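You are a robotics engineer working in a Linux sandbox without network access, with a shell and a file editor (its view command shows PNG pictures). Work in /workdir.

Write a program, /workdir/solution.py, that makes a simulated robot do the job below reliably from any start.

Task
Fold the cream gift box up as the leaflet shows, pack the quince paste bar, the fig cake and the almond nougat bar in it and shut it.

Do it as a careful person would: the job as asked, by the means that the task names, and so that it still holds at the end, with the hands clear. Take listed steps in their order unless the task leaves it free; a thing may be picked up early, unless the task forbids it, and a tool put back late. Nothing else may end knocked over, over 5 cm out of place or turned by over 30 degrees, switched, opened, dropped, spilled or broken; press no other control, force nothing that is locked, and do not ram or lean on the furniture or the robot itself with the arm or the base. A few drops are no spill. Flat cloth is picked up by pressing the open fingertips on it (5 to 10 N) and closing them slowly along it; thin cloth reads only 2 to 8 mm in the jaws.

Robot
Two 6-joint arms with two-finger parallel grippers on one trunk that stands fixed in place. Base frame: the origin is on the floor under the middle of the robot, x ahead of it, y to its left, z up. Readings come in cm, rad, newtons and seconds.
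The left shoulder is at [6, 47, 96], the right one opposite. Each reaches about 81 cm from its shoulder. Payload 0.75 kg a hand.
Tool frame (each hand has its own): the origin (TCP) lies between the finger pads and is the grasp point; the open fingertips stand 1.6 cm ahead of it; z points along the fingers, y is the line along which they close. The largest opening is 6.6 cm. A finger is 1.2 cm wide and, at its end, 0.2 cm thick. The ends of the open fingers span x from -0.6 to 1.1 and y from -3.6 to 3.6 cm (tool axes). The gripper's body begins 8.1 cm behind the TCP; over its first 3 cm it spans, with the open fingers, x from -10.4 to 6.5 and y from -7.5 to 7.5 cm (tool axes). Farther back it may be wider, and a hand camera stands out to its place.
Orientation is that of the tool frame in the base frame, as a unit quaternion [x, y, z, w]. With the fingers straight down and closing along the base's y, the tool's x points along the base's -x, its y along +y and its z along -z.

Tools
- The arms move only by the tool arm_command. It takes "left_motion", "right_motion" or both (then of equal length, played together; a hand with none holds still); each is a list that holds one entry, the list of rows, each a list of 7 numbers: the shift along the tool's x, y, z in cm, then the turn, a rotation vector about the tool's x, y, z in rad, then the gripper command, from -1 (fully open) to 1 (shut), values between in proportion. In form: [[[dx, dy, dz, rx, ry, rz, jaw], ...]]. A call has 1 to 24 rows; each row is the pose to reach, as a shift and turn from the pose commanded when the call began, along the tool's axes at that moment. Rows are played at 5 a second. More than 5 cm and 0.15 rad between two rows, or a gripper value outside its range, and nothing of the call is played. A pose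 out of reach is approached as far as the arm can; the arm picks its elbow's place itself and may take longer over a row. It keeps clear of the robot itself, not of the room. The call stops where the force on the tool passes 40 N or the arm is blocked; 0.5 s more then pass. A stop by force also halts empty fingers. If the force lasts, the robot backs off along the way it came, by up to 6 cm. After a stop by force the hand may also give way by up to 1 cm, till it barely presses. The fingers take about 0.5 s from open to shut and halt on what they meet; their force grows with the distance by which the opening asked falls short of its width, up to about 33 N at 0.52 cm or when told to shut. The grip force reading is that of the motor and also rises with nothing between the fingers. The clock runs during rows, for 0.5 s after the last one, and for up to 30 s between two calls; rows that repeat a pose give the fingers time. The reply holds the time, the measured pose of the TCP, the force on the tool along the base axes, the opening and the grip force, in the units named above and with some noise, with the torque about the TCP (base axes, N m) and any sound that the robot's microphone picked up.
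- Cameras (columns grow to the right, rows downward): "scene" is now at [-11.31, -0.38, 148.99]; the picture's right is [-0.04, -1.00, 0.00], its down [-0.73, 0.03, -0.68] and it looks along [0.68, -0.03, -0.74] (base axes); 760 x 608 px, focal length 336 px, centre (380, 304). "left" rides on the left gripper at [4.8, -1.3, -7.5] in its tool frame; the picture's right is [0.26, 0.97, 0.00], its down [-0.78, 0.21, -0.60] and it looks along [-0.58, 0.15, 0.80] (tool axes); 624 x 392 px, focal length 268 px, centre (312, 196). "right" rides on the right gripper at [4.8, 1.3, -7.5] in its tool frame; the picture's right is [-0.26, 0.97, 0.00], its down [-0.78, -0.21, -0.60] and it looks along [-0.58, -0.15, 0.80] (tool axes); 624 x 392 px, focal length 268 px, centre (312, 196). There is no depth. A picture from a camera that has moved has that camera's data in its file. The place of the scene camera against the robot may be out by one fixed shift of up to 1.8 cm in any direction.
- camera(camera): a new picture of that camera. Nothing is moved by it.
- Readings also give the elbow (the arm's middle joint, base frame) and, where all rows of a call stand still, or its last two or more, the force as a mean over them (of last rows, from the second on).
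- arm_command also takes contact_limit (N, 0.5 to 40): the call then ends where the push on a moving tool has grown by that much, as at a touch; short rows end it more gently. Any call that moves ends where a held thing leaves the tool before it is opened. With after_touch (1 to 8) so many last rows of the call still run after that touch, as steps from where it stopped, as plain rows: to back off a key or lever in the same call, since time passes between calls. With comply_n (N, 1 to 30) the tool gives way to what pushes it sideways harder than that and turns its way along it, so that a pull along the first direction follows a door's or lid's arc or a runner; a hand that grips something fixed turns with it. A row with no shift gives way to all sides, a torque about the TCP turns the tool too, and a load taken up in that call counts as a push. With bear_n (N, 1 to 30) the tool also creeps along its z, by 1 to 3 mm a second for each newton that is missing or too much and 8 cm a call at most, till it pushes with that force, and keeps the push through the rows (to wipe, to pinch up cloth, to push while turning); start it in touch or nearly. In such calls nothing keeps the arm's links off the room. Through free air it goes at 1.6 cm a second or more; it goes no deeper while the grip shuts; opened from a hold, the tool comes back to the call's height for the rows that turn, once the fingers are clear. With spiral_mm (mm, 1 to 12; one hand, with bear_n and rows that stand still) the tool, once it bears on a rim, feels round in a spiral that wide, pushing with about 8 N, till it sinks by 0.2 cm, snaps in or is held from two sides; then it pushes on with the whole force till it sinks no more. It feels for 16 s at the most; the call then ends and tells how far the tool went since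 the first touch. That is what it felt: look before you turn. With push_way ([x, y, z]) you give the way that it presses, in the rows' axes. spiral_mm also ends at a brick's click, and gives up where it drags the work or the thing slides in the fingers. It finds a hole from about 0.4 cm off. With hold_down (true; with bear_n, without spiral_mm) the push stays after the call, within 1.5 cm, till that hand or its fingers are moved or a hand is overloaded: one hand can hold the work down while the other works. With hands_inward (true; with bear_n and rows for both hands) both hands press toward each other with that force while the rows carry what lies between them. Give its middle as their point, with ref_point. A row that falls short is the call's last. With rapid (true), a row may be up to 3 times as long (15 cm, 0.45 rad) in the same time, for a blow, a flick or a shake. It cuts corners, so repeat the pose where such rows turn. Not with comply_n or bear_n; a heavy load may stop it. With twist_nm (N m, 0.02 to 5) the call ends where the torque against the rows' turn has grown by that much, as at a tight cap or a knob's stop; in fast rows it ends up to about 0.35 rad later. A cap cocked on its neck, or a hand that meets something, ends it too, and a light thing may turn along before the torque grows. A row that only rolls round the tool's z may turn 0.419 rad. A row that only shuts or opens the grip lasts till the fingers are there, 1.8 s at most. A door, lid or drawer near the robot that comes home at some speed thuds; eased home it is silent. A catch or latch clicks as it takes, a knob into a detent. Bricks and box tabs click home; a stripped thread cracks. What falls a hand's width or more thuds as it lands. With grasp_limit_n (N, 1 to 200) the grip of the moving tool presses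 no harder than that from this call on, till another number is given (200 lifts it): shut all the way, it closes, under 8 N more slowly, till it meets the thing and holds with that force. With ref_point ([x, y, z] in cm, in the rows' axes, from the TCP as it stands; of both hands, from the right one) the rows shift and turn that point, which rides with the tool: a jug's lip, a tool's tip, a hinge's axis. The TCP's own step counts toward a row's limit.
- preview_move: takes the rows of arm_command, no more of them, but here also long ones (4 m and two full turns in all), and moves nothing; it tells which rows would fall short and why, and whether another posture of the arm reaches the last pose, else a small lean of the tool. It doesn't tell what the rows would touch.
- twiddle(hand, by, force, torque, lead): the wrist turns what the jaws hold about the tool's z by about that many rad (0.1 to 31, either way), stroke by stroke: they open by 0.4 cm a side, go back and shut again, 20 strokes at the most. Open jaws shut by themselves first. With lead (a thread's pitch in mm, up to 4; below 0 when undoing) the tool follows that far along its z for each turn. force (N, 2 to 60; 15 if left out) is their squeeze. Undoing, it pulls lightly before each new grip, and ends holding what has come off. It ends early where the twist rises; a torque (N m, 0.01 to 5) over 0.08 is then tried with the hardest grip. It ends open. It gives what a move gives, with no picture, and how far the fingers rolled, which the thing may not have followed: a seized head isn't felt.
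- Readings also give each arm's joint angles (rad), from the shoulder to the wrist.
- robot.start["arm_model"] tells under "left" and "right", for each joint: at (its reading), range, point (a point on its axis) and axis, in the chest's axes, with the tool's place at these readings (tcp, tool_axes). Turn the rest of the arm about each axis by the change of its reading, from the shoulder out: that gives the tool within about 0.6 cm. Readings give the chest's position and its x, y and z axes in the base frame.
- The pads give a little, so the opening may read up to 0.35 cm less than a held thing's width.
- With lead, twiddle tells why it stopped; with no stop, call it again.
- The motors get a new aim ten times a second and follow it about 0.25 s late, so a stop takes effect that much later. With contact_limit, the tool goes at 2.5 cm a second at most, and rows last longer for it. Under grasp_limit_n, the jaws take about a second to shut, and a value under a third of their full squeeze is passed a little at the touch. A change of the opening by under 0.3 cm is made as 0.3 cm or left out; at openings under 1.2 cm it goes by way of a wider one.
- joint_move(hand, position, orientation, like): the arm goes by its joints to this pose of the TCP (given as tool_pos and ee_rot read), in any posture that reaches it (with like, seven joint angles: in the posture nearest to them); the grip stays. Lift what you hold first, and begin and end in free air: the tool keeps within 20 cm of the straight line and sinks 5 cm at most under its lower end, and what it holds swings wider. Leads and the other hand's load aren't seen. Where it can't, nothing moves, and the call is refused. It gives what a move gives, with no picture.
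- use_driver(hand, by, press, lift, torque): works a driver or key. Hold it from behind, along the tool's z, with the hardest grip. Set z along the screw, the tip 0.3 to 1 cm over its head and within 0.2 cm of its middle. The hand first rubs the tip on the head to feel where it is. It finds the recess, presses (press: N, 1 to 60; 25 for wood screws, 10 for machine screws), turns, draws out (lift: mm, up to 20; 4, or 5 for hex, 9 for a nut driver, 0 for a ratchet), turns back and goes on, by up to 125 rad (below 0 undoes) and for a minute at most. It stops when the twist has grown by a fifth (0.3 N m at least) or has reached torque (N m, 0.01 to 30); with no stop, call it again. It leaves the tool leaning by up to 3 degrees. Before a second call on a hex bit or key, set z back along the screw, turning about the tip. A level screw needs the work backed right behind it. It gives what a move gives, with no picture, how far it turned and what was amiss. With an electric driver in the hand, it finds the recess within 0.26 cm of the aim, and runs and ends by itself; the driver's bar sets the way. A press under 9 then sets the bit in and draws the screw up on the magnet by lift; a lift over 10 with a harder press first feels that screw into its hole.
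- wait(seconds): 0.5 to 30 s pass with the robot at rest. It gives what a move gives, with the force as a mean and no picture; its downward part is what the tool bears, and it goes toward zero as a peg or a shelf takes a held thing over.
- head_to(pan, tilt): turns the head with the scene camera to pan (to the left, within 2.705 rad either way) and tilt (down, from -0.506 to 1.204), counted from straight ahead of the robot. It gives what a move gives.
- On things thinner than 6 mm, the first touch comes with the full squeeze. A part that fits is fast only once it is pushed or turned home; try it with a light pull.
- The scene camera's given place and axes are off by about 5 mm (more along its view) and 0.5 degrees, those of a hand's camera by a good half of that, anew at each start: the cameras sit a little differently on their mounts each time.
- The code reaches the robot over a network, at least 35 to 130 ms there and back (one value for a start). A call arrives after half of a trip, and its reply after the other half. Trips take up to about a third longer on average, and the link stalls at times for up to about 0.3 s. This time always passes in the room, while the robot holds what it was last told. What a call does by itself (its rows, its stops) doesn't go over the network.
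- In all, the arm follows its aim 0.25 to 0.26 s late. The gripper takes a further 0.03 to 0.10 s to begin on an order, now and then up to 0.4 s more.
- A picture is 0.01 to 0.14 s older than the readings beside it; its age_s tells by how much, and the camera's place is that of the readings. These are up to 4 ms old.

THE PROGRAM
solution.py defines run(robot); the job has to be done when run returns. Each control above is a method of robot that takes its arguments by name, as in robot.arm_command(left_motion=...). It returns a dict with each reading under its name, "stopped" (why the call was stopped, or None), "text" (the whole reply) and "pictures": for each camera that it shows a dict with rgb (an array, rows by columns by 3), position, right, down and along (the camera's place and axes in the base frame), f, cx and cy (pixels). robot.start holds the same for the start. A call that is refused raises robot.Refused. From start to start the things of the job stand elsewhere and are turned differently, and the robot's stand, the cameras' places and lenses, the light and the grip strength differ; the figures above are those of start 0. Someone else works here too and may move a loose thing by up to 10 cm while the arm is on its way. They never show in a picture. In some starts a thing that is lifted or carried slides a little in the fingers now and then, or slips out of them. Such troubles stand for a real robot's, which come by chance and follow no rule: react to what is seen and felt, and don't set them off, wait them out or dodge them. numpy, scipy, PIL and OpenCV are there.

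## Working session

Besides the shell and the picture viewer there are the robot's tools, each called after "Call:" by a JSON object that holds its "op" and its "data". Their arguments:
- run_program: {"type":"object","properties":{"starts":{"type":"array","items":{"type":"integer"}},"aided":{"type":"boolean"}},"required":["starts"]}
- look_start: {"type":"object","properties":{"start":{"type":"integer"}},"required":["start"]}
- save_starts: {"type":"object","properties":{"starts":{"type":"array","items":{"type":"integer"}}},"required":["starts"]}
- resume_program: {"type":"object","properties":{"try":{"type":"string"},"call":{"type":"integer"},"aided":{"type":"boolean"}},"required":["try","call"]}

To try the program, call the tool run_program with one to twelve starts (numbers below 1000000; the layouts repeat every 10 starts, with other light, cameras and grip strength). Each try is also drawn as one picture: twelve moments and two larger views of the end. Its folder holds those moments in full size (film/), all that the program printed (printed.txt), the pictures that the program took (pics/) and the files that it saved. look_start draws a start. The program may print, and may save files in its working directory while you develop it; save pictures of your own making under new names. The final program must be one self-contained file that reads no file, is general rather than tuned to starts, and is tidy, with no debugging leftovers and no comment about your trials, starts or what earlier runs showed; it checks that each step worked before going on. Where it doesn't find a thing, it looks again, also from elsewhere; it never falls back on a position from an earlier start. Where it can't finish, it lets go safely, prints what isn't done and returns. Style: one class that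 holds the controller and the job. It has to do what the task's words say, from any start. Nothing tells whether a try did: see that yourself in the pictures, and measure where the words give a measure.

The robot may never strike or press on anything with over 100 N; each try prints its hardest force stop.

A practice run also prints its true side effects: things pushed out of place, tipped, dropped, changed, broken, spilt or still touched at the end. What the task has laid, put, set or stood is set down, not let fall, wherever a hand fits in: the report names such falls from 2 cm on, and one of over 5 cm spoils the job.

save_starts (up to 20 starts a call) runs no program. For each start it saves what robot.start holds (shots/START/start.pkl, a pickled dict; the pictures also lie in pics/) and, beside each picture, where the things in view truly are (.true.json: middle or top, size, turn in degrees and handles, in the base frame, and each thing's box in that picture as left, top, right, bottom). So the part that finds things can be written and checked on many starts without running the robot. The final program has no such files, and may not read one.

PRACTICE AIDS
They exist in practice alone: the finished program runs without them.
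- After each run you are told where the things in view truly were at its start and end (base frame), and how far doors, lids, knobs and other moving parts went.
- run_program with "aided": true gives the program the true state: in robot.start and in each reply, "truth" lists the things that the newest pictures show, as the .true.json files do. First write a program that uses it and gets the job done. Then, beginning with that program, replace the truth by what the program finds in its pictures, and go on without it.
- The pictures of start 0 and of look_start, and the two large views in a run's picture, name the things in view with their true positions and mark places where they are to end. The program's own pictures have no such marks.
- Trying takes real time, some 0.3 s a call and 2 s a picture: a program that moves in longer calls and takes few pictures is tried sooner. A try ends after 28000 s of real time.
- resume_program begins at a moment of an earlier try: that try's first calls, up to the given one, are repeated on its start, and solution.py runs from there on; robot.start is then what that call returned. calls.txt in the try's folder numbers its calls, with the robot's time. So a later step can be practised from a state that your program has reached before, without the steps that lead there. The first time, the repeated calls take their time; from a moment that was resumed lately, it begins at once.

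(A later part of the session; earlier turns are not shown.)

Call:
{"op": "run_program", "data": {"starts": [10,11,12,13,14,15,17,19], "aided": true}}

```text
start 10: the program ran to its end; ended at 591 s after 340 calls; force stops 0; side effects: none; picture: runs/081_start10/film.png
truly, at the start (base frame, cm): cream gift box middle [48.4, -1.8, 74.1], turned 120.0 degrees; quince paste bar middle [40.0, 30.3, 75.0], turned 85.0 degrees; cream gift box inside top [48.1, -2.0, 74.3], turned 120.0 degrees; fig cake middle [51.2, 41.6, 75.0], turned -37.0 degrees; almond nougat bar middle [66.9, -39.6, 75.0], turned 100.0 degrees; cream gift box lid middle [34.1, -10.3, 74.1], turned to -0.0 degrees (shut 90.0, open 0.0); cream gift box back wall middle [41.2, -6.1, 74.1], turned to -0.0 degrees (shut 90.0, open 0.0); cream gift box right lid wing middle [28.3, -0.7, 74.1], turned to 0.0 degrees (shut 90.0, open 0.0); cream gift box tuck flap middle [27.3, -14.2, 74.1], turned to -0.0 degrees (shut 90.0, open 0.0); cream gift box right back ear middle [35.0, 4.8, 74.1], turned to 0.0 degrees (shut 90.0, open 0.0); cream gift box left lid wing middle [39.6, -19.9, 74.1], turned to 0.0 degrees (shut 90.0, open 0.0); cream gift box left back ear middle [47.6, -16.8, 74.1], turned to 0.0 degrees (shut 90.0, open 0.0); cream gift box right outer wall middle [41.9, 9.4, 74.1], turned to 0.0 degrees (shut 90.0, open 0.0); cream gift box right inner wall middle [38.9, 14.5, 74.1], turned to 0.0 degrees (shut 90.0, open 0.0); cream gift box right wall top middle [40.3, 11.9, 74.1], turned to 0.0 degrees (shut 90.0, open 0.0); cream gift box left outer wall middle [55.0, -13.1, 74.1], turned to -0.0 degrees (shut 90.0, open 0.0)
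truly, at the end (base frame, cm): cream gift box middle [38.2, 0.6, 74.2], turned -91.0 degrees; quince paste bar middle [40.0, 45.9, 75.0], turned 49.0 degrees; cream gift box inside top [38.6, 0.6, 74.3], turned -91.0 degrees; fig cake middle [51.1, 46.0, 75.0], turned 49.0 degrees; almond nougat bar middle [55.4, -45.7, 75.0], turned 130.0 degrees; cream gift box left lid wing middle [45.2, 11.5, 85.1], turned to 13.0 degrees (shut 90.0, open 0.0); cream gift box right lid wing middle [45.1, -10.7, 85.1], turned to 0.2 degrees (shut 90.0, open 0.0); cream gift box left inner wall middle [38.6, 19.5, 74.2], turned to 0.0 degrees (shut 90.0, open 0.0); cream gift box right inner wall middle [37.8, -18.3, 74.2], turned to 0.0 degrees (shut 90.0, open 0.0); cream gift box right front ear middle [31.6, -11.8, 76.6], turned to -0.9 degrees (shut 90.0, open 0.0); cream gift box left wall top middle [38.6, 16.6, 74.2], turned to -0.0 degrees (shut 90.0, open 0.0); cream gift box left front ear middle [34.7, 10.8, 77.1], turned to 86.8 degrees (shut 90.0, open 0.0); cream gift box right wall top middle [37.8, -15.4, 74.2], turned to 0.8 degrees (shut 90.0, open 0.0); cream gift box left outer wall middle [38.5, 13.6, 74.2], turned to 0.3 degrees (shut 90.0, open 0.0); cream gift box right outer wall middle [37.9, -12.4, 74.2], turned to -0.0 degrees (shut 90.0, open 0.0); cream gift box left back ear middle [46.1, 12.4, 76.4], turned to -36.1 degrees (shut 90.0, open 0.0)
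truly, parts that move: cream gift box lid turns from 90 (shut) to 0 (open) degrees: -0 at the start, -0.1 to 15.6 on the way, 3.8 at the end; cream gift box back wall turns from 90 (shut) to 0 (open) degrees: -0 at the start, -0 to 86 on the way, 80.7 at the end; cream gift box right lid wing turns from 90 (shut) to 0 (open) degrees: 0 at the start, 0 to 0.2 on the way, 0.2 at the end; cream gift box tuck flap turns from 90 (shut) to 0 (open) degrees: -0 at the start, -0 to 0.2 on the way, 0 at the end; cream gift box right back ear turns from 90 (shut) to 0 (open) degrees: 0 at the start, -67.2 to 1.1 on the way, -37.2 at the end; cream gift box left lid wing turns from 90 (shut) to 0 (open) degrees: 0 at the start, 0 to 35 on the way, 13 at the end; cream gift box left back ear turns from 90 (shut) to 0 (open) degrees: 0 at the start, -37.4 to 0.6 on the way, -36.1 at the end; cream gift box right outer wall turns from 90 (shut) to 0 (open) degrees: 0 at the start, -1.2 to 0.6 on the way, -0 at the end

start 11: the program ran to its end; ended at 442 s after 272 calls; force stops 0; side effects: none; picture: runs/081_start11/film.png
truly, at the start (base frame, cm): cream gift box middle [47.6, -7.7, 74.1], turned 72.0 degrees; quince paste bar middle [32.7, 29.9, 75.0], turned -76.0 degrees; cream gift box inside top [47.2, -7.6, 74.3], turned 72.0 degrees; fig cake middle [44.8, 33.4, 75.0], turned -57.0 degrees; almond nougat bar middle [34.9, -42.9, 75.0], turned -22.0 degrees; cream gift box right lid wing middle [35.0, 8.0, 74.1], turned to 0.0 degrees (shut 90.0, open 0.0); cream gift box right back ear middle [43.5, 6.8, 74.1], turned to 0.0 degrees (shut 90.0, open 0.0); cream gift box left lid wing middle [28.2, -13.2, 74.1], turned to 0.0 degrees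 (shut 90.0, open 0.0); cream gift box left back ear middle [35.9, -17.1, 74.1], turned to 0.0 degrees (shut 90.0, open 0.0); cream gift box lid middle [31.7, -2.6, 74.1], turned to -0.0 degrees (shut 90.0, open 0.0); cream gift box tuck flap middle [24.2, -0.2, 74.1], turned to -0.0 degrees (shut 90.0, open 0.0); cream gift box back wall middle [39.6, -5.1, 74.1], turned to -0.0 degrees (shut 90.0, open 0.0); cream gift box left outer wall middle [43.6, -20.1, 74.1], turned to -0.0 degrees (shut 90.0, open 0.0); cream gift box left wall top middle [42.7, -22.9, 74.1], turned to 0.0 degrees (shut 90.0, open 0.0); cream gift box right wall top middle [52.4, 7.6, 74.1], turned to 0.0 degrees (shut 90.0, open 0.0); cream gift box right outer wall middle [51.5, 4.7, 74.1], turned to -0.0 degrees (shut 90.0, open 0.0)
truly, at the end (base frame, cm): cream gift box middle [33.1, 6.6, 74.1], turned -98.0 degrees; quince paste bar middle [33.9, 45.9, 75.0], turned -130.0 degrees; cream gift box inside top [33.5, 6.6, 74.3], turned -98.0 degrees; fig cake middle [45.0, 45.5, 75.0], turned -130.0 degrees; almond nougat bar middle [35.0, -46.5, 75.0], turned -51.0 degrees; cream gift box left lid wing middle [39.9, 16.9, 85.2], turned to 9.1 degrees (shut 90.0, open 0.0); cream gift box right lid wing middle [37.0, -5.2, 85.2], turned to 0.2 degrees (shut 90.0, open 0.0); cream gift box right inner wall middle [30.4, -12.1, 74.2], turned to 0.7 degrees (shut 90.0, open 0.0); cream gift box left front ear middle [28.5, 20.0, 76.6], turned to -1.1 degrees (shut 90.0, open 0.0); cream gift box right front ear middle [25.0, -4.8, 76.6], turned to 0.1 degrees (shut 90.0, open 0.0); cream gift box left inner wall middle [35.8, 25.4, 74.2], turned to -0.0 degrees (shut 90.0, open 0.0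); cream gift box right wall top middle [30.8, -9.2, 74.2], turned to 0.9 degrees (shut 90.0, open 0.0); cream gift box left wall top middle [35.4, 22.5, 74.2], turned to -0.2 degrees (shut 90.0, open 0.0); cream gift box right outer wall middle [31.2, -6.2, 74.2], turned to 0.0 degrees (shut 90.0, open 0.0); cream gift box left outer wall middle [35.0, 19.5, 74.2], turned to 0.1 degrees (shut 90.0, open 0.0); cream gift box right back ear middle [38.3, -6.4, 76.6], turned to -28.5 degrees (shut 90.0, open 0.0)
truly, parts that move: cream gift box right lid wing turns from 90 (shut) to 0 (open) degrees: 0 at the start, 0 to 0.3 on the way, 0.2 at the end; cream gift box right back ear turns from 90 (shut) to 0 (open) degrees: 0 at the start, -54 to 2 on the way, -28.5 at the end; cream gift box left lid wing turns from 90 (shut) to 0 (open) degrees: 0 at the start, 0 to 29.9 on the way, 9.1 at the end; cream gift box left back ear turns from 90 (shut) to 0 (open) degrees: 0 at the start, -35.7 to 0.8 on the way, -28.2 at the end; cream gift box lid turns from 90 (shut) to 0 (open) degrees: -0 at the start, -0 to 17.7 on the way, 5 at the end; cream gift box tuck flap turns from 90 (shut) to 0 (open) degrees: -0 at the start, -0 to -0 on the way, 0 at the end; cream gift box back wall turns from 90 (shut) to 0 (open) degrees: -0 at the start, -0 to 88.3 on the way, 88.3 at the end; cream gift box left outer wall turns from 90 (shut) to 0 (open) degrees: -0 at the start, -0 to 0.2 on the way, 0.1 at the end

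start 12: the program ran to its end; ended at 535 s after 333 calls; force stops 0; side effects: none; picture: runs/081_start12/film.png
truly, at the start (base frame, cm): cream gift box middle [36.6, -7.9, 74.1], turned -44.0 degrees; quince paste bar middle [27.1, 31.3, 75.0], turned 73.0 degrees; cream gift box inside top [36.8, -7.6, 74.3], turned -44.0 degrees; fig cake middle [53.3, 30.1, 75.0], turned 14.0 degrees; almond nougat bar middle [26.2, -26.9, 75.0], turned -43.0 degrees; cream gift box right outer wall middle [45.9, -16.9, 74.1], turned to -0.0 degrees (shut 90.0, open 0.0); cream gift box right front ear middle [39.8, -22.5, 74.1], turned to -0.0 degrees (shut 90.0, open 0.0); cream gift box front wall middle [30.7, -13.9, 74.1], turned to 0.0 degrees (shut 90.0, open 0.0); cream gift box right wall top middle [48.0, -19.0, 74.1], turned to 0.0 degrees (shut 90.0, open 0.0); cream gift box right inner wall middle [50.1, -21.1, 74.1], turned to 0.0 degrees (shut 90.0, open 0.0); cream gift box right back ear middle [51.3, -10.7, 74.1], turned to 0.0 degrees (shut 90.0, open 0.0); cream gift box back wall middle [42.4, -1.8, 74.1], turned to -0.0 degrees (shut 90.0, open 0.0); cream gift box left front ear middle [21.8, -5.1, 74.1], turned to -0.0 degrees (shut 90.0, open 0.0); cream gift box left outer wall middle [27.2, 1.2, 74.1], turned to -0.0 degrees (shut 90.0, open 0.0); cream gift box right lid wing middle [56.2, -3.6, 74.1], turned to 0.0 degrees (shut 90.0, open 0.0); cream gift box lid middle [48.2, 4.1, 74.1], turned to -0.0 degrees (shut 90.0, open 0.0)
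truly, at the end (base frame, cm): cream gift box middle [36.9, 0.6, 74.2], turned -90.0 degrees; quince paste bar middle [33.9, 46.3, 75.0], turned 50.0 degrees; cream gift box inside top [37.3, 0.6, 74.3], turned -90.0 degrees; fig cake middle [52.8, 46.5, 75.0], turned 50.0 degrees; almond nougat bar middle [33.7, -45.9, 75.0], turned -50.0 degrees; cream gift box left lid wing middle [43.3, 11.7, 85.2], turned to 10.1 degrees (shut 90.0, open 0.0); cream gift box right lid wing middle [43.8, -10.5, 85.1], turned to 0.2 degrees (shut 90.0, open 0.0); cream gift box left inner wall middle [36.8, 19.5, 74.2], turned to 0.0 degrees (shut 90.0, open 0.0); cream gift box right inner wall middle [37.0, -18.3, 74.2], turned to -0.1 degrees (shut 90.0, open 0.0); cream gift box right front ear middle [30.7, -12.0, 76.6], turned to 0.2 degrees (shut 90.0, open 0.0); cream gift box left wall top middle [36.8, 16.6, 74.2], turned to -0.0 degrees (shut 90.0, open 0.0); cream gift box left front ear middle [33.0, 10.7, 77.2], turned to 86.5 degrees (shut 90.0, open 0.0); cream gift box right wall top middle [37.0, -15.4, 74.2], turned to 0.9 degrees (shut 90.0, open 0.0); cream gift box left outer wall middle [36.8, 13.6, 74.2], turned to 0.4 degrees (shut 90.0, open 0.0); cream gift box right outer wall middle [36.9, -12.4, 74.2], turned to -0.0 degrees (shut 90.0, open 0.0); cream gift box right back ear middle [44.3, -11.5, 76.5], turned to -32.1 degrees (shut 90.0, open 0.0)
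truly, parts that move: cream gift box right outer wall turns from 90 (shut) to 0 (open) degrees: -0 at the start, -0.1 to 2.3 on the way, -0 at the end; cream gift box right front ear turns from 90 (shut) to 0 (open) degrees: -0 at the start, -6.2 to 29.4 on the way, 0.2 at the end; cream gift box front wall turns from 90 (shut) to 0 (open) degrees: 0 at the start, 0 to 138.8 on the way, 77.6 at the end; cream gift box right wall top turns from 90 (shut) to 0 (open) degrees: 0 at the start, -0.1 to 0.9 on the way, 0.9 at the end; cream gift box right inner wall turns from 90 (shut) to 0 (open) degrees: 0 at the start, -0.1 to 0.1 on the way, -0.1 at the end; cream gift box right back ear turns from 90 (shut) to 0 (open) degrees: 0 at the start, -58.5 to 1.9 on the way, -32.1 at the end; cream gift box back wall turns from 90 (shut) to 0 (open) degrees: -0 at the start, -0 to 128.7 on the way, 82.9 at the end; cream gift box left front ear turns from 90 (shut) to 0 (open) degrees: -0 at the start, -6 to 159.2 on the way, 86.5 at the end

start 13: the program ran to its end; ended at 554 s after 354 calls; force stops 0; side effects: none; picture: runs/081_start13/film.png
truly, at the start (base frame, cm): cream gift box middle [30.9, 16.6, 74.1], turned -117.0 degrees; quince paste bar middle [55.2, 33.1, 75.0], turned -3.0 degrees; cream gift box inside top [31.3, 16.5, 74.3], turned -117.0 degrees; fig cake middle [33.7, 40.4, 75.0], turned 36.0 degrees; almond nougat bar middle [23.1, -28.1, 75.0], turned 67.0 degrees; cream gift box right outer wall middle [25.0, 5.0, 74.1], turned to -0.0 degrees (shut 90.0, open 0.0); cream gift box right back ear middle [32.6, 1.7, 74.1], turned to 0.0 degrees (shut 90.0, open 0.0); cream gift box right wall top middle [23.7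, 2.4, 74.1], turned to 0.0 degrees (shut 90.0, open 0.0); cream gift box right inner wall middle [22.4, -0.2, 74.1], turned to 0.0 degrees (shut 90.0, open 0.0); cream gift box right lid wing middle [40.9, -0.9, 74.1], turned to 0.0 degrees (shut 90.0, open 0.0); cream gift box back wall middle [38.4, 12.8, 74.1], turned to -0.0 degrees (shut 90.0, open 0.0); cream gift box front wall middle [23.4, 20.4, 74.1], turned to 0.0 degrees (shut 90.0, open 0.0); cream gift box lid middle [45.8, 9.1, 74.1], turned to -0.0 degrees (shut 90.0, open 0.0); cream gift box left inner wall middle [39.4, 33.5, 74.1], turned to 0.0 degrees (shut 90.0, open 0.0); cream gift box left wall top middle [38.1, 30.9, 74.1], turned to 0.0 degrees (shut 90.0, open 0.0); cream gift box left outer wall middle [36.8, 28.2, 74.1], turned to -0.0 degrees (shut 90.0, open 0.0)
truly, at the end (base frame, cm): cream gift box middle [40.2, -0.2, 74.1], turned -99.0 degrees; quince paste bar middle [55.1, 45.5, 75.0], turned 51.0 degrees; cream gift box inside top [40.5, -0.2, 74.3], turned -99.0 degrees; fig cake middle [34.4, 46.0, 75.0], turned 51.0 degrees; almond nougat bar middle [33.1, -45.6, 75.0], turned -50.0 degrees; cream gift box right lid wing middle [45.5, -12.3, 85.1], turned to 0.0 degrees (shut 90.0, open 0.0); cream gift box left front ear middle [36.7, 13.0, 76.7], turned to 12.4 degrees (shut 90.0, open 0.0); cream gift box right inner wall middle [37.1, -18.8, 74.2], turned to -0.1 degrees (shut 90.0, open 0.0); cream gift box right front ear middle [32.1, -11.5, 76.6], turned to -2.0 degrees (shut 90.0, open 0.0); cream gift box right wall top middle [37.6, -15.9, 74.2], turned to 0.7 degrees (shut 90.0, open 0.0); cream gift box right outer wall middle [38.1, -13.0, 74.2], turned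 to 0.0 degrees (shut 90.0, open 0.0); cream gift box left inner wall middle [43.2, 18.5, 74.3], turned to 1.3 degrees (shut 90.0, open 0.0); cream gift box right back ear middle [45.3, -13.4, 76.5], turned to -24.0 degrees (shut 90.0, open 0.0); cream gift box left wall top middle [42.7, 15.6, 74.2], turned to 1.3 degrees (shut 90.0, open 0.0); cream gift box left lid wing middle [48.6, 9.7, 85.1], turned to 13.7 degrees (shut 90.0, open 0.0); cream gift box left outer wall middle [42.2, 12.7, 74.1], turned to -0.0 degrees (shut 90.0, open 0.0)
truly, parts that move: cream gift box right outer wall turns from 90 (shut) to 0 (open) degrees: -0 at the start, -0.1 to 2 on the way, 0 at the end; cream gift box right back ear turns from 90 (shut) to 0 (open) degrees: 0 at the start, -51.7 to 1.8 on the way, -24 at the end; cream gift box right wall top turns from 90 (shut) to 0 (open) degrees: 0 at the start, -0.1 to 0.9 on the way, 0.7 at the end; cream gift box right inner wall turns from 90 (shut) to 0 (open) degrees: 0 at the start, -0.1 to 0.1 on the way, -0.1 at the end; cream gift box right lid wing turns from 90 (shut) to 0 (open) degrees: 0 at the start, 0 to 0 on the way, 0 at the end; cream gift box back wall turns from 90 (shut) to 0 (open) degrees: -0 at the start, -0 to 84.1 on the way, 77 at the end; cream gift box front wall turns from 90 (shut) to 0 (open) degrees: 0 at the start, 0 to 138.8 on the way, 92.5 at the end; cream gift box lid turns from 90 (shut) to 0 (open) degrees: -0 at the start, -0 to 16.1 on the way, 3.5 at the end

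start 14: the program ran to its end; ended at 1169 s after 753 calls; force stops 2, the hardest at 40 N; side effects: none; picture: runs/081_start14/film.png
truly, at the start (base frame, cm): cream gift box middle [41.7, 4.0, 74.1], turned 58.0 degrees; quince paste bar middle [36.4, 33.8, 75.0], turned -92.0 degrees; cream gift box inside top [41.4, 4.2, 74.3], turned 58.0 degrees; fig cake middle [47.3, 35.9, 75.0], turned 32.0 degrees; almond nougat bar middle [36.7, -27.5, 75.0], turned 77.0 degrees; cream gift box left wall top middle [33.2, -9.5, 74.1], turned to 0.0 degrees (shut 90.0, open 0.0); cream gift box left outer wall middle [34.8, -7.0, 74.1], turned to -0.0 degrees (shut 90.0, open 0.0); cream gift box left inner wall middle [31.6, -12.0, 74.1], turned to 0.0 degrees (shut 90.0, open 0.0); cream gift box left front ear middle [42.0, -11.0, 74.1], turned to -0.0 degrees (shut 90.0, open 0.0); cream gift box left back ear middle [28.1, -2.1, 74.1], turned to 0.0 degrees (shut 90.0, open 0.0); cream gift box right lid wing middle [33.5, 22.4, 74.1], turned to 0.0 degrees (shut 90.0, open 0.0); cream gift box front wall middle [48.8, -0.4, 74.1], turned to 0.0 degrees (shut 90.0, open 0.0); cream gift box back wall middle [34.6, 8.5, 74.1], turned to -0.0 degrees (shut 90.0, open 0.0); cream gift box right back ear middle [41.4, 19.0, 74.1], turned to 0.0 degrees (shut 90.0, open 0.0); cream gift box left lid wing middle [21.6, 3.6, 74.1], turned to 0.0 degrees (shut 90.0, open 0.0); cream gift box right inner wall middle [51.8, 20.0, 74.1], turned to 0.0 degrees (shut 90.0, open 0.0)
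truly, at the end (base frame, cm): cream gift box left wall top middle [35.9, 11.1, 79.4], turned to 92.0 degrees (shut 90.0, open 0.0); cream gift box right wall top middle [36.7, -9.0, 79.5], turned to 80.8 degrees (shut 90.0, open 0.0); cream gift box left outer wall middle [35.9, 11.4, 76.8], turned to 89.5 degrees (shut 90.0, open 0.0); cream gift box left inner wall middle [36.0, 10.7, 76.8], turned to 87.3 degrees (shut 90.0, open 0.0); cream gift box right outer wall middle [36.7, -9.3, 76.8], turned to 89.5 degrees (shut 90.0, open 0.0); cream gift box right inner wall middle [36.7, -8.6, 77.0], turned to 98.3 degrees (shut 90.0, open 0.0)
truly, parts that move: cream gift box left wall top turns from 90 (shut) to 0 (open) degrees: 0 at the start, 0 to 95 on the way, 92 at the end; cream gift box left outer wall turns from 90 (shut) to 0 (open) degrees: -0 at the start, -1.7 to 90.6 on the way, 89.5 at the end; cream gift box left inner wall turns from 90 (shut) to 0 (open) degrees: 0 at the start, 0 to 113.4 on the way, 87.3 at the end; cream gift box left front ear turns from 90 (shut) to 0 (open) degrees: -0 at the start, -6.4 to 157.3 on the way, 89.5 at the end; cream gift box left back ear turns from 90 (shut) to 0 (open) degrees: 0 at the start, -31.5 to 155.4 on the way, 89.5 at the end; cream gift box right lid wing turns from 90 (shut) to 0 (open) degrees: 0 at the start, -9.4 to 172 on the way, 100.6 at the end; cream gift box front wall turns from 90 (shut) to 0 (open) degrees: 0 at the start, -0.1 to 139 on the way, 89.1 at the end; cream gift box back wall turns from 90 (shut) to 0 (open) degrees: -0 at the start, -0 to 91.8 on the way, 91.3 at the end

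start 15: the program ran to its end; ended at 747 s after 458 calls; force stops 1, the hardest at 40 N; side effects: none; picture: runs/081_start15/film.png
truly, at the start (base frame, cm): cream gift box middle [48.5, 5.8, 74.1], turned 57.0 degrees; quince paste bar middle [44.3, 40.0, 75.0], turned -64.0 degrees; cream gift box inside top [48.2, 6.0, 74.3], turned 57.0 degrees; fig cake middle [32.2, 31.6, 75.0], turned 17.0 degrees; almond nougat bar middle [43.9, -26.6, 75.0], turned 55.0 degrees; cream gift box left inner wall middle [38.2, -10.0, 74.1], turned to 0.0 degrees (shut 90.0, open 0.0); cream gift box left wall top middle [39.8, -7.6, 74.1], turned to 0.0 degrees (shut 90.0, open 0.0); cream gift box left outer wall middle [41.5, -5.1, 74.1], turned to -0.0 degrees (shut 90.0, open 0.0); cream gift box left back ear middle [34.8, -0.2, 74.1], turned to 0.0 degrees (shut 90.0, open 0.0); cream gift box right lid wing middle [40.5, 24.3, 74.1], turned to 0.0 degrees (shut 90.0, open 0.0); cream gift box left front ear middle [48.7, -9.2, 74.1], turned to -0.0 degrees (shut 90.0, open 0.0); cream gift box left lid wing middle [28.4, 5.6, 74.1], turned to 0.0 degrees (shut 90.0, open 0.0); cream gift box right back ear middle [48.4, 20.8, 74.1], turned to 0.0 degrees (shut 90.0, open 0.0); cream gift box back wall middle [41.5, 10.4, 74.1], turned to -0.0 degrees (shut 90.0, open 0.0); cream gift box right inner wall middle [58.8, 21.7, 74.1], turned to 0.0 degrees (shut 90.0, open 0.0); cream gift box right wall top middle [57.3, 19.2, 74.1], turned to 0.0 degrees (shut 90.0, open 0.0)
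truly, at the end (base frame, cm): cream gift box middle [32.6, 13.8, 74.1], turned -122.0 degrees; quince paste bar middle [44.3, 45.5, 75.0], turned -130.0 degrees; cream gift box inside top [32.9, 13.6, 74.3], turned -122.0 degrees; fig cake middle [56.0, 45.4, 75.0], turned 50.0 degrees; almond nougat bar middle [43.1, -46.1, 75.0], turned 130.0 degrees; cream gift box left wall top middle [39.9, 25.4, 78.6], turned to 42.4 degrees (shut 90.0, open 0.0); cream gift box left inner wall middle [38.5, 23.2, 79.8], turned to 68.3 degrees (shut 90.0, open 0.0); cream gift box left lid wing middle [44.5, 19.4, 85.1], turned to 9.4 degrees (shut 90.0, open 0.0); cream gift box right lid wing middle [32.9, 0.5, 85.1], turned to 0.1 degrees (shut 90.0, open 0.0); cream gift box right inner wall middle [22.5, -2.2, 74.3], turned to 1.1 degrees (shut 90.0, open 0.0); cream gift box right front ear middle [23.1, 6.5, 77.0], turned to 59.9 degrees (shut 90.0, open 0.0); cream gift box right wall top middle [24.1, 0.3, 74.2], turned to 1.0 degrees (shut 90.0, open 0.0); cream gift box left front ear middle [35.0, 24.7, 77.1], turned to 79.7 degrees (shut 90.0, open 0.0); cream gift box left outer wall middle [39.0, 24.0, 76.2], turned to 51.1 degrees (shut 90.0, open 0.0); cream gift box right back ear middle [29.9, 2.3, 77.0], turned to 62.4 degrees (shut 90.0, open 0.0); cream gift box right outer wall middle [25.7, 2.8, 74.2], turned to 0.2 degrees (shut 90.0, open 0.0)
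truly, parts that move: cream gift box left inner wall turns from 90 (shut) to 0 (open) degrees: 0 at the start, 0 to 122 on the way, 68.3 at the end; cream gift box left wall top turns from 90 (shut) to 0 (open) degrees: 0 at the start, 0 to 90.6 on the way, 42.4 at the end; cream gift box left outer wall turns from 90 (shut) to 0 (open) degrees: -0 at the start, -0.7 to 90.6 on the way, 51.1 at the end; cream gift box left back ear turns from 90 (shut) to 0 (open) degrees: 0 at the start, -31.9 to 159.7 on the way, 81.8 at the end; cream gift box right lid wing turns from 90 (shut) to 0 (open) degrees: 0 at the start, 0 to 0.1 on the way, 0.1 at the end; cream gift box left front ear turns from 90 (shut) to 0 (open) degrees: -0 at the start, -5.8 to 156.3 on the way, 79.7 at the end; cream gift box left lid wing turns from 90 (shut) to 0 (open) degrees: 0 at the start, 0 to 35.5 on the way, 9.4 at the end; cream gift box right back ear turns from 90 (shut) to 0 (open) degrees: 0 at the start, -59.5 to 158.3 on the way, 62.4 at the end

start 17: the program ran to its end; ended at 419 s after 257 calls; force stops 0; side effects: none; picture: runs/081_start17/film.png
truly, at the start (base frame, cm): cream gift box middle [37.3, -10.1, 74.1], turned -60.0 degrees; quince paste bar middle [36.7, 33.9, 75.0], turned -105.0 degrees; cream gift box inside top [37.7, -9.9, 74.3], turned -60.0 degrees; fig cake middle [46.9, 31.6, 75.0], turned 27.0 degrees; almond nougat bar middle [30.0, -37.4, 75.0], turned -171.0 degrees; cream gift box left inner wall middle [27.8, 6.3, 74.1], turned to 0.0 degrees (shut 90.0, open 0.0); cream gift box left wall top middle [29.3, 3.8, 74.1], turned to 0.0 degrees (shut 90.0, open 0.0); cream gift box left back ear middle [38.2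, 4.9, 74.1], turned to 0.0 degrees (shut 90.0, open 0.0); cream gift box front wall middle [30.1, -14.3, 74.1], turned to 0.0 degrees (shut 90.0, open 0.0); cream gift box left outer wall middle [30.8, 1.2, 74.1], turned to -0.0 degrees (shut 90.0, open 0.0); cream gift box left lid wing middle [46.2, 8.0, 74.1], turned to 0.0 degrees (shut 90.0, open 0.0); cream gift box back wall middle [44.6, -5.8, 74.1], turned to -0.0 degrees (shut 90.0, open 0.0); cream gift box left front ear middle [23.9, -3.4, 74.1], turned to -0.0 degrees (shut 90.0, open 0.0); cream gift box right front ear middle [36.4, -25.0, 74.1], turned to -0.0 degrees (shut 90.0, open 0.0); cream gift box right outer wall middle [43.8, -21.3, 74.1], turned to -0.0 degrees (shut 90.0, open 0.0); cream gift box right wall top middle [45.3, -23.9, 74.1], turned to 0.0 degrees (shut 90.0, open 0.0)
truly, at the end (base frame, cm): cream gift box middle [34.4, 7.3, 74.1], turned -95.0 degrees; quince paste bar middle [35.7, 46.6, 75.0], turned -129.0 degrees; cream gift box inside top [34.8, 7.3, 74.3], turned -95.0 degrees; fig cake middle [46.8, 47.0, 75.0], turned 51.0 degrees; almond nougat bar middle [35.5, -46.1, 75.0], turned 130.0 degrees; cream gift box right lid wing middle [38.9, -4.3, 85.2], turned to 0.0 degrees (shut 90.0, open 0.0); cream gift box left lid wing middle [40.6, 17.9, 85.2], turned to 9.2 degrees (shut 90.0, open 0.0); cream gift box right inner wall middle [32.7, -11.5, 74.3], turned to 0.6 degrees (shut 90.0, open 0.0); cream gift box left inner wall middle [36.1, 26.2, 74.2], turned to -0.1 degrees (shut 90.0, open 0.0); cream gift box left front ear middle [29.1, 20.3, 76.6], turned to -1.1 degrees (shut 90.0, open 0.0); cream gift box right front ear middle [26.9, -4.6, 76.6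], turned to 1.3 degrees (shut 90.0, open 0.0); cream gift box right wall top middle [33.0, -8.6, 74.2], turned to 0.9 degrees (shut 90.0, open 0.0); cream gift box left wall top middle [35.8, 23.2, 74.2], turned to -0.2 degrees (shut 90.0, open 0.0); cream gift box right outer wall middle [33.2, -5.6, 74.2], turned to 0.3 degrees (shut 90.0, open 0.0); cream gift box left outer wall middle [35.6, 20.3, 74.2], turned to 0.2 degrees (shut 90.0, open 0.0); cream gift box right back ear middle [40.4, -5.4, 76.7], turned to -32.4 degrees (shut 90.0, open 0.0)
truly, parts that move: cream gift box left inner wall turns from 90 (shut) to 0 (open) degrees: 0 at the start, -0.1 to 0 on the way, -0.1 at the end; cream gift box left wall top turns from 90 (shut) to 0 (open) degrees: 0 at the start, -0.2 to 0 on the way, -0.2 at the end; cream gift box left back ear turns from 90 (shut) to 0 (open) degrees: 0 at the start, -40.7 to 0.8 on the way, -32.2 at the end; cream gift box front wall turns from 90 (shut) to 0 (open) degrees: 0 at the start, 0 to 138.1 on the way, 74.6 at the end; cream gift box left outer wall turns from 90 (shut) to 0 (open) degrees: -0 at the start, -0 to 0.2 on the way, 0.2 at the end; cream gift box left lid wing turns from 90 (shut) to 0 (open) degrees: 0 at the start, 0 to 29.3 on the way, 9.2 at the end; cream gift box back wall turns from 90 (shut) to 0 (open) degrees: -0 at the start, -0 to 90.2 on the way, 90.2 at the end; cream gift box left front ear turns from 90 (shut) to 0 (open) degrees: -0 at the start, -4.9 to -0 on the way, -1.1 at the end

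start 19: the program ran to its end; ended at 979 s after 655 calls; force stops 4, the hardest at 47 N; side effects: none; picture: runs/081_start19/film.png
truly, at the start (base frame, cm): cream gift box middle [32.5, 8.6, 74.1], turned -163.0 degrees; quince paste bar middle [30.5, 33.7, 75.0], turned -9.0 degrees; cream gift box inside top [32.6, 8.2, 74.3], turned -163.0 degrees; fig cake middle [51.5, 35.0, 75.0], turned -149.0 degrees; almond nougat bar middle [42.2, -29.0, 75.0], turned 20.0 degrees; cream gift box right back ear middle [23.0, -3.0, 74.1], turned to 0.0 degrees (shut 90.0, open 0.0); cream gift box back wall middle [35.0, 0.6, 74.1], turned to -0.0 degrees (shut 90.0, open 0.0); cream gift box right lid wing middle [26.9, -10.7, 74.1], turned to 0.0 degrees (shut 90.0, open 0.0); cream gift box lid middle [37.5, -7.3, 74.1], turned to -0.0 degrees (shut 90.0, open 0.0); cream gift box right outer wall middle [20.1, 4.7, 74.1], turned to -0.0 degrees (shut 90.0, open 0.0); cream gift box tuck flap middle [39.8, -14.8, 74.1], turned to -0.0 degrees (shut 90.0, open 0.0); cream gift box left front ear middle [41.9, 20.3, 74.1], turned to -0.0 degrees (shut 90.0, open 0.0); cream gift box left lid wing middle [48.1, -4.1, 74.1], turned to 0.0 degrees (shut 90.0, open 0.0); cream gift box left back ear middle [46.9, 4.5, 74.1], turned to 0.0 degrees (shut 90.0, open 0.0); cream gift box front wall middle [30.0, 16.6, 74.1], turned to 0.0 degrees (shut 90.0, open 0.0); cream gift box left outer wall middle [44.9, 12.5, 74.1], turned to -0.0 degrees (shut 90.0, open 0.0)
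truly, at the end (base frame, cm): cream gift box left wall top middle [37.3, 10.7, 79.5], turned to 79.9 degrees (shut 90.0, open 0.0); cream gift box left outer wall middle [37.3, 11.0, 76.8], turned to 89.6 degrees (shut 90.0, open 0.0); cream gift box right wall top middle [38.8, -9.3, 79.5], turned to 81.9 degrees (shut 90.0, open 0.0); cream gift box left inner wall middle [37.3, 10.3, 77.0], turned to 99.2 degrees (shut 90.0, open 0.0); cream gift box right outer wall middle [38.8, -9.7, 76.8], turned to 89.5 degrees (shut 90.0, open 0.0); cream gift box right inner wall middle [38.7, -8.9, 76.9], turned to 97.3 degrees (shut 90.0, open 0.0)
truly, parts that move: cream gift box right back ear turns from 90 (shut) to 0 (open) degrees: 0 at the start, -55.6 to 158.7 on the way, 89.5 at the end; cream gift box back wall turns from 90 (shut) to 0 (open) degrees: -0 at the start, -0 to 91.5 on the way, 91.4 at the end; cream gift box right lid wing turns from 90 (shut) to 0 (open) degrees: 0 at the start, 0 to 172 on the way, 100.1 at the end; cream gift box lid turns from 90 (shut) to 0 (open) degrees: -0 at the start, -0 to 91 on the way, 91 at the end; cream gift box right outer wall turns from 90 (shut) to 0 (open) degrees: -0 at the start, -0.1 to 90.5 on the way, 89.5 at the end; cream gift box tuck flap turns from 90 (shut) to 0 (open) degrees: -0 at the start, -1.1 to 120.4 on the way, 88.6 at the end; cream gift box left front ear turns from 90 (shut) to 0 (open) degrees: -0 at the start, -6.3 to 157 on the way, 89.5 at the end; cream gift box left lid wing turns from 90 (shut) to 0 (open) degrees: 0 at the start, 0 to 172 on the way, 103.3 at the end
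```

```bash
cd /workdir; sed -n '/folding_front/,$p' runs/081_start17/log.txt | cut -c1-200 | head -50; sed -n '/raising_back/,$p' runs/081_start19/log.txt | cut -c1-200 | head -90
```

```text
#146 227s MARK folding_front_wall
#151 234s    pinched 0.20 front:84 box [36.6, -0.6, 74.6] -89.0 tilt 1 F [0 0 0] [ 0  0 -7]
#158 246s    under front:60 back:0 Lwing:1 box [36.3, -0.3, 82.8] -89.0 tilt 19 F [ -4 -10   4] [-3  1 -2]
#161 250s    pinched 0.66 front:81 back:2 Lwing:29 box [36.6, -0.3, 75.2] -88.0 tilt 1 F [3 5 0] [ 4 -2  1]
#169 262s    pushed back:81 lid:9 Lwing:16 box [36.7, 0.1, 74.1] -88.0 F [ 4 11 -6] [ 4 -4 20]
#178 276s    INSPECT at [36.1 -0.3] err [-0.58 -0.4 ] -0.9 front:84/? Rfe:12/1 back:35/?
#178 276s MARK raising_back_wall
#190 300s    pushed back:~142 lid:14 Lwing:13 front:82 box [35.9, 0.4, 74.1] -85.0 F [-3  3 19] [ 2 -5 20]
#195 324s    back done back:~90 lid:? Lwing:9 front:~70 box [35.9, 0.4, 74.2] -85.0 F [ 2  6 -5] [ 0  0 20]
#202 332s    INSPECT at [35.3 -0. ] err [-0.59 -0.44] -0.9 front:74/? Rfe:12/1 back:86/? Lwing:18/9
#202 332s MARK folding_back_wall
#207 340s    pinched 0.20 front:75 box [35.7, 0.2, 74.5] -85.0 tilt 3 F [-1 -2  0] [-4  4 -5]
#214 345s    INSPECT at [37.1 -0. ] err [-0.58 -0.5 ] -0.5 front:76/? Rfe:12/1 back:83/? Lwing:18/9
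   #224 TEXT ['stopped in row 23 (left hand): the arm was blocked; the commanded pose is now the measured one']
#224 366s PRINT folding the left ears: the left hand was stopped
#231 375s    INSPECT at [33.9  6.9] err [-0.52 -0.37] -0.6 front:75/? back:90/? Lwing:18/9 Lfe:2/-1 Lbe:-4/-32
#231 375s MARK folding_left_ears_failed
   #236 TEXT ["right hand out of reach, approached as far as the arm can: row 5 (row 5: the arm would meet the robot's body; short by 1.0 cm and 0.0 rad)"]
#236 386s PRINT folding the left ears: the right hand was stopped
#241 392s    INSPECT at [33.9  6.9] err [-0.47 -0.39] -0.4 front:74/? Rfe:12/1 back:88/? Lwing:18/9 Lfe:-0/-1 Lbe:8/?
#241 392s MARK folding_left_ears_failed+
   #244 TEXT ["right hand out of reach, approached as far as the arm can: row 5 (row 5: the arm would meet the robot's body; short by 1.3 cm and 0.0 rad)"]
#244 399s PRINT folding the left ears: the right hand was stopped
#249 405s    INSPECT at [33.9  6.9] err [-0.47 -0.4 ] -0.4 front:78/? Rfe:12/1 back:88/? Lwing:18/9 Lfe:0/-1 Lbe:6/-32
#249 405s MARK folding_left_ears_failed++
   #252 TEXT ["right hand out of reach, approached as far as the arm can: row 5 (row 5: the arm would meet the robot's body; short by 1.2 cm and 0.0 rad)"]
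#252 413s PRINT folding the left ears: the right hand was stopped
#257 418s    INSPECT at [33.9  6.9] err [-0.48 -0.39] -0.4 front:73/? Rfe:12/1 back:89/? Lwing:18/9 Lfe:0/-1 Lbe:8/?
#257 418s MARK folding_left_ears_failed+++
#257 418s FAILED   ~~~~~~~~~~~^^^^^^^^^^^^^^^^^^^^^^^^^^^^^^^^^^^^^^^^^^^^^^^^^^^^^^^^^^
                lambda: self.inspect(f"{hand} front ear", f"{hand} back ear") > 55, slack=1.5)
                ^^^^^^^^^^^^^^^^^^^^^^^^^^^^^^^^^^^^^^^^^^^^^^^^^^^^^^^^^^^^^^^^^^^^^^^^^^^^^^
  File "solution.py", line 1621, in on_box
    self.achieve(goal, lambda: self.recentre(slack) or step(), check)
    ~~~~~~~~~~~~^^^^^^^^^^^^^^^^^^^^^^^^^^^^^^^^^^^^^^^^^^^^^^^^^^^^^
  File "solution.py", line 1708, in achieve
    super().achieve(goal,step,chk)
    ~~~~~~~~~~~~~~~^^^^^^^^^^^^^^^
  File "solution.py", line 1618, in achieve
    raise Failure(f"{goal} did not work")
<run_path>.Failure: folding the left ears did not work

#174 273s MARK raising_back_wall
#186 296s    pushed back:~141 lid:16 Lwing:16 front:81 box [35.8, -0.4, 74.1] -86.0 F [ 0  4 16] [ 3 -1 22]
#191 320s    back done back:~90 lid:? Lwing:13 front:~72 box [35.8, -0.4, 74.2] -86.0 F [ 2  6 -6] [ 1 -3 21]
#198 328s    INSPECT at [35.7 -0.3] err [-0.12  0.01] 0.5 front:73/? Rfe:12/0 back:82/?
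#198 328s MARK folding_back_wall
#203 334s    pinched 0.20 front:74 box [35.8, -0.2, 74.6] -86.0 tilt 4 F [-3 -2  0] [-6  5 -7]
#210 340s    INSPECT at [37.3  0.3] err [-0.16  0.06] 0.1 front:76/? Rfe:12/0 back:81/?
#222 361s    pushed back:79 Lbe:157 box [37.5, 0.2, 74.1] -90.0 F [-4 -5  4] [ 6 -8 24]
#227 371s    pushed front:78 Lfe:157 box [37.5, 0.3, 74.1] -90.0 F [0 1 3] [ 6 -7 24]
#235 380s    INSPECT at [37.5  0.4] err [-0.14  0.09] 0.2 front:79/? Rfe:12/0 back:77/? Lbe:84/80 Lfe:70/80
#235 380s MARK folding_left_ears
#247 404s    pushed back:82 Rbe:159 box [37.6, 0.3, 74.1] -90.0 F [-2 -3 23] [ 4 -7  4]
#252 414s    pushed front:78 Rfe:153 box [37.6, 0.3, 74.1] -90.0 F [-2 -2 23] [0 2 2]
#260 424s    INSPECT at [37.5  0.3] err [-0.13  0.04] 0.0 front:78/? Rfe:69/78 back:80/? Lfe:70/80 Rbe:81/?
#260 424s MARK folding_right_ears
#265 432s    pinched 0.20 front:74 box [37.7, 0.3, 74.6] -90.0 tilt 4 F [-1 -2  0] [-6  5 -6]
#272 443s    under Louter:0 Ltop:1 Linner:0 front:70 box [37.5, -0.2, 76.4] -90.0 tilt 10 F [-2 -2  4] [-6  2 -4]
#274 445s    down Louter:6 Ltop:3 Linner:3 Lfe:80 Lbe:80 front:82 back:~78 box [37.3, -0.4, 74.2] -91.0 F [ 0 -4  3] [ 5 -2 15]
#276 449s    up Louter:90 Ltop:7 Linner:6 Lfe:90 Lbe:90 front:82 back:~78 box [37.3, -0.4, 74.2] -91.0 F [-4 -4  2] [ 6 -2 14]
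#286 462s    INSPECT at [37.4  0.1] err [-0.07  0.02] 0.0 front:76/? Rfe:69/78 back:81/? Lfe:70/80 Louter:43/41
#286 462s MARK raising_left_side
#291 469s    pinched 0.20 front:74 box [37.4, 0.0, 74.6] -90.0 tilt 4 F [ 1  2 -1] [-6  4 -6]
#294 472s    held front:91 back:83 box [37.2, -0.6, 74.1] -90.0 F [ 2  2 -1] [ 3 -2 10]
#299 481s    upright [-11.37  -1.58   5.44] Louter:90 Ltop:4 Linner:2 front:92 back:~80 box [37.2, -0.6, 74.1] -90.0 F [-5 -5  5] [ 4 -2  8]
#306 487s    level [-9.88 -1.55  4.18] 0.71 Louter:84 Ltop:79 Linner:10 front:92 back:~80 box [37.3, -0.6, 74.1] -91.0 F [0 0 6] [0 0 9]
#309 490s    let go front:84 back:83 Louter:81 Ltop:88 box [37.4, -0.7, 74.1] -90.0 F [0 0 5] [ 0  0 -6]
#316 499s    touch [ 8.53 -0.23  4.59] front:~80 back:~80 Rfe:78 Rbe:80 Ltop:67 box [37.4, -0.7, 74.1] -90.0 F [ 3  5 -6] [ 3 -4 11]
#318 502s    drawn [ 8.37 -0.18  4.32] front:~83 back:~84 Rfe:80 Rbe:83 box [37.4, -0.7, 74.1] -90.0 F [ 2  5 -5] [ 5 -6 19]
#320 503s    pressed [ 8.15 -0.09  4.06] [ 8.02 -0.    4.4 ] 2.15 front:~87 back:~86 Rfe:84 Rbe:86 Ltop:66 box [37.4, -0.7, 74.1] -90.0 F [ 2  4 -5] [ 4 -6 22]
   #321 TEXT ['stopped in row 9 (left hand): the force on the tool passed its limit at 40 N (the readings are from after the stop); the commanded pose is now the measured one']
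#323 509s    top [-9.7  -1.18  3.72] Louter:79 Ltop:82 Linner:20 front:~81 back:~86 box [37.4, -0.7, 74.1] -90.0 F [-8 -7 29] [ 3 -6 22]
#325 512s    turned [-10.62  -1.23   5.76] Louter:80 Ltop:81 Linner:20 front:~80 back:~86 box [37.4, -0.8, 74.1] -90.0 F [-14  -9  23] [ 2 -5 21]
   #326 TEXT ['stopped in row 4 (left hand): the force on the tool passed its limit at 40 N (the readings are from after the stop); the commanded pose is now the measured one']
#328 514s    astride Louter:80 Ltop:82 Linner:18 front:~81 back:~88 box [37.6, -1.0, 74.1] -90.0 F [3 1 3] [-3  5 10]
   #329 TEXT ['stopped in row 9 (left hand): the force on the tool passed its limit at 40 N (the readings are from after the stop); the commanded pose is now the measured one']
   #331 TEXT ['stopped in row 3 (left hand): the force on the tool passed its limit at 47 N (the readings are from after the stop); the commanded pose is now the measured one']
#333 520s    squeezed 0.00 Louter:75 Ltop:86 Linner:14 front:~81 back:~86 box [37.9, -1.2, 74.1] -92.0 F [3 0 3] [ 3 -2 12]
#333 520s PRINT latching the left side: the left side has not rolled over its ears
#340 530s    INSPECT at [37.5 -2.1] err [-0.14 -0.05] 0.2 front:81/? Rfe:69/60 back:88/? Lwing:18/6 Lfe:89/80 Rbe:81/64 Louter:51/51 Ltop:15/53 Linner:51/8
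#340 530s MARK latching_left_side_failed
#345 540s    pinched 0.20 front:76 box [37.7, -2.0, 74.7] -89.0 tilt 5 F [-2 -1  0] [-5  4 -6]
#348 543s    held front:91 back:88 box [37.4, -0.4, 74.1] -90.0 F [-2 -2  0] [ 4 -3 10]
#353 553s    upright [-9.53 -1.31  4.97] Louter:88 Ltop:59 Linner:8 front:91 back:~84 box [37.4, -0.4, 74.1] -90.0 F [-4 -4  4] [ 2 -2 11]
#355 554s    level [-9.69 -1.49  4.2 ] 0.92 Louter:83 Ltop:81 Linner:11 front:91 back:~84 box [37.4, -0.4, 74.1] -90.0 F [0 0 4] [ 3 -2 11]
#358 558s    let go front:84 back:87 Louter:83 Ltop:82 box [37.4, -0.2, 74.1] -89.0 F [0 0 4] [ 0  0 -6]
#365 566s    touch [ 8.77 -0.06  4.3 ] front:~81 back:~83 Rfe:57 Rbe:65 Ltop:61 box [37.4, -0.2, 74.2] -89.0 F [ 2  3 -7] [ 3 -4  8]
#367 569s    drawn [ 8.8  -0.04  3.97] front:~85 back:~85 Rfe:57 Rbe:64 box [37.4, -0.2, 74.1] -89.0 F [ 2  2 -5] [ 8 -7 16]
#369 571s    pressed [8.73 0.02 3.75] [ 8.02 -0.    4.4 ] 2.07 front:~88 back:~86 Rfe:58 Rbe:65 Ltop:59 box [37.4, -0.3, 74.2] -89.0 F [ 2  1 -5] [10 -9 20]
#371 574s    top [-9.74 -1.71  2.84] Louter:83 Ltop:71 Linner:59 front:~88 back:~86 box [37.4, -0.3, 74.1] -89.0 F [ 0  0 22] [ 5 -7 18]
#373 577s    turned [-10.5   -1.85   4.65] Louter:84 Ltop:72 Linner:58 front:~88 back:~87 box [37.4, -0.2, 74.1] -89.0 F [-3 -2  7] [ 4 -6 17]
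#375 580s    astride Louter:88 Ltop:73 Linner:87 front:91 back:~87 box [37.4, -0.2, 74.1] -89.0 F [3 0 3] [ 3 -4 17]
#378 583s    squeezed 0.90 Louter:90 Ltop:68 Linner:112 front:~86 back:~87 box [37.6, -0.1, 74.3] -89.0 tilt 1 F [9 4 0] [ 4 -4 16]
#381 587s    gripped 0.90 [-10.03  -1.64   2.48] Louter:90 Ltop:68 Linner:112 front:~86 back:~87 box [37.6, -0.1, 74.7] -89.0 tilt 3 F [ 8  4 -5] [ 4 -3 17]
#384 592s    slid 0.90 [-10.23  -1.98   1.41] Louter:90 Ltop:69 Linner:111 front:~87 back:~87 box [37.4, 0.0, 74.1] -88.0 F [5 2 7] [ 3 -4 19]
#387 595s    gripped 0.90 [-10.16  -2.04   2.29] Louter:90 Ltop:69 Linner:111 front:~88 back:~87 box [37.4, 0.0, 74.6] -88.0 tilt 3 F [ 5  2 -7] [ 3 -5 18]
#390 600s    slid 0.90 [-10.31  -2.2    1.36] Louter:90 Ltop:73 Linner:107 front:~87 back:~87 box [37.3, 0.1, 74.1] -87.0 F [ 4  0 12] [ 3 -4 21]
#393 604s    gripped 0.86 [-10.22  -1.94   2.37] Louter:90 Ltop:73 Linner:107 front:~88 back:~85 box [37.4, 0.1, 74.7] -88.0 tilt 3 F [ 7  3 -6] [ 3 -5 21]
#396 610s    slid 0.90 [-10.36  -2.21   1.22] Louter:90 Ltop:78 Linner:102 front:92 back:~86 box [37.3, 0.2, 74.1] -87.0 F [ 2  0 18] [ 2 -4 18]
#399 613s    gripped 0.86 [-10.4   -2.03   2.07] Louter:90 Ltop:79 Linner:102 front:91 back:~86 box [37.5, 0.2, 74.8] -88.0 tilt 4 F [ 1  0 -6] [ 3 -5 20]
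   #401 TEXT ['heard: click, click']
#402 619s    slid 0.90 [-10.51  -2.35   0.79] Louter:90 Ltop:80 Linner:100 front:91 back:~86 box [37.3, 0.3, 74.1] -87.0 F [ 3  0 14] [ 6 -6 17]
#405 623s    released Louter:90 Ltop:80 Linner:99 front:~86 back:~89 box [37.6, 0.5, 74.6] -88.0 tilt 2 F [ 0  0 -5] [ 5 -4 16]
#412 631s    INSPECT at [37.5  0.7] err [0.04 0.24] -0.2 front:90/? Rfe:69/60 back:88/? Lwing:18/6 Rbe:81/65 Louter:90/90
#412 631s MARK latching_left_side
#417 637s    pinched 0.20 front:90 box [37.4, 0.4, 74.4] -88.0 tilt 2 F [0 0 3] [ 2 -4  0]
#424 648s    under Router:1 Rtop:1 Rinner:1 front:90 box [37.4, -0.1, 76.7] -90.0 tilt 6 F [ 5  3 -4] [ 1 -5  4]
#427 652s    nipped 0.20 Router:7 Rtop:17 Rinner:8 Rfe:61 Rbe:65 front:89 back:89 box [37.6, -0.5, 74.2] -90.0 F [-2 -2 16] [-6  5 -3]
#433 663s    down Router:9 Rtop:15 Rinner:9 Rfe:129 Rbe:145 front:91 back:89 box [37.7, -0.8, 74.1] -91.0 F [ 0  2 23] [-1  3  0]
#435 667s    up Router:82 Rtop:12 Rinner:5 Rfe:128 Rbe:146 front:91 back:89 box [37.7, -0.8, 74.1] -91.0 F [-4 -1 28] [13 -6  2]
#444 680s    INSPECT at [38.9  0.8] err [-0.14  0.19] 0.2 front:88/? Rfe:69/86 back:88/? Lwing:18/6 Router:38/36
#444 680s MARK raising_right_side
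#449 686s    pinched 0.20 front:90 box [38.7, 0.6, 74.3] -91.0 tilt 2 F [-3 -4  2] [0 0 0]
#452 688s    held front:90 back:89 box [37.6, -0.2, 74.1] -90.0 F [-3 -2 15] [0 0 0]
#457 697s    upright [11.49 -1.44  5.31] Router:90 Rtop:12 Rinner:3 front:91 back:~86 box [37.6, -0.2, 74.2] -90.0 F [-3  0 16] [ 6 -4  4]
#464 702s    level [ 9.96 -1.54  4.17] 0.70 Router:85 Rtop:78 Rinner:9 front:91 back:~84 box [37.7, -0.2, 74.1] -90.0 F [-1  0 16] [-1  0  5]
#466 704s    top [ 9.83 -1.6   2.38] Router:87 Rtop:91 Rinner:44 front:91 back:~85 box [37.7, -0.2, 74.1] -90.0 F [ 0  0 15] [-1  0 21]
#468 708s    turned [10.79 -1.92  4.04] Router:88 Rtop:98 Rinner:36 front:91 back:~86 box [37.6, -0.2, 74.1] -90.0 F [-2 -1 15] [ 5 -3  5]
#470 711s    astride Router:89 Rtop:98 Rinner:56 front:91 back:~85 box [37.6, -0.2, 74.1] -90.0 F [-3 -2 16] [-4  0  5]
#473 714s    squeezed 0.94 Router:90 Rtop:69 Rinner:111 front:91 back:~83 box [37.7, -0.2, 74.1] -90.0 F [-2 -1 16] [-7  5 -4]
#476 718s    gripped 0.90 [10.31 -1.59  1.79] Router:90 Rtop:70 Rinner:110 front:91 back:~85 box [37.6, -0.3, 74.2] -91.0 F [-2 -1 17] [ -8   4 -11]
   #477 TEXT ['heard: click, click']
#478 719s    slid 0.94 [10.26 -1.66  1.48] Router:90 Rtop:81 Rinner:100 front:91 back:~84 box [37.5, -0.3, 74.1] -91.0 F [ 0  0 15] [-3  3 10]
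#481 722s    released Router:90 Rtop:82 Rinner:98 front:91 back:~83 box [37.5, -0.3, 74.2] -91.0 F [-1 -2 17] [ 0  0 -6]
#489 732s    INSPECT at [37.7  0.1] err [-0.03  0.18] -0.3 front:90/? back:88/? Lwing:18/6 Router:88/90
#489 732s MARK latching_right_side
#491 737s    in box {}
#496 743s    see qui left err [-0.4  0.3] 1.0
#498 747s pick qui True width 4.1 grip 11.9
#507 762s carry qui True [33.9 45.9 52.5] -> [37.47 23.  ] tilt 0 slant 15 lift 2.5 true [37.9, 5.3, 75.3] -1.0 0
#511 771s    in box {'qui': np.float64(-4.8)}
```

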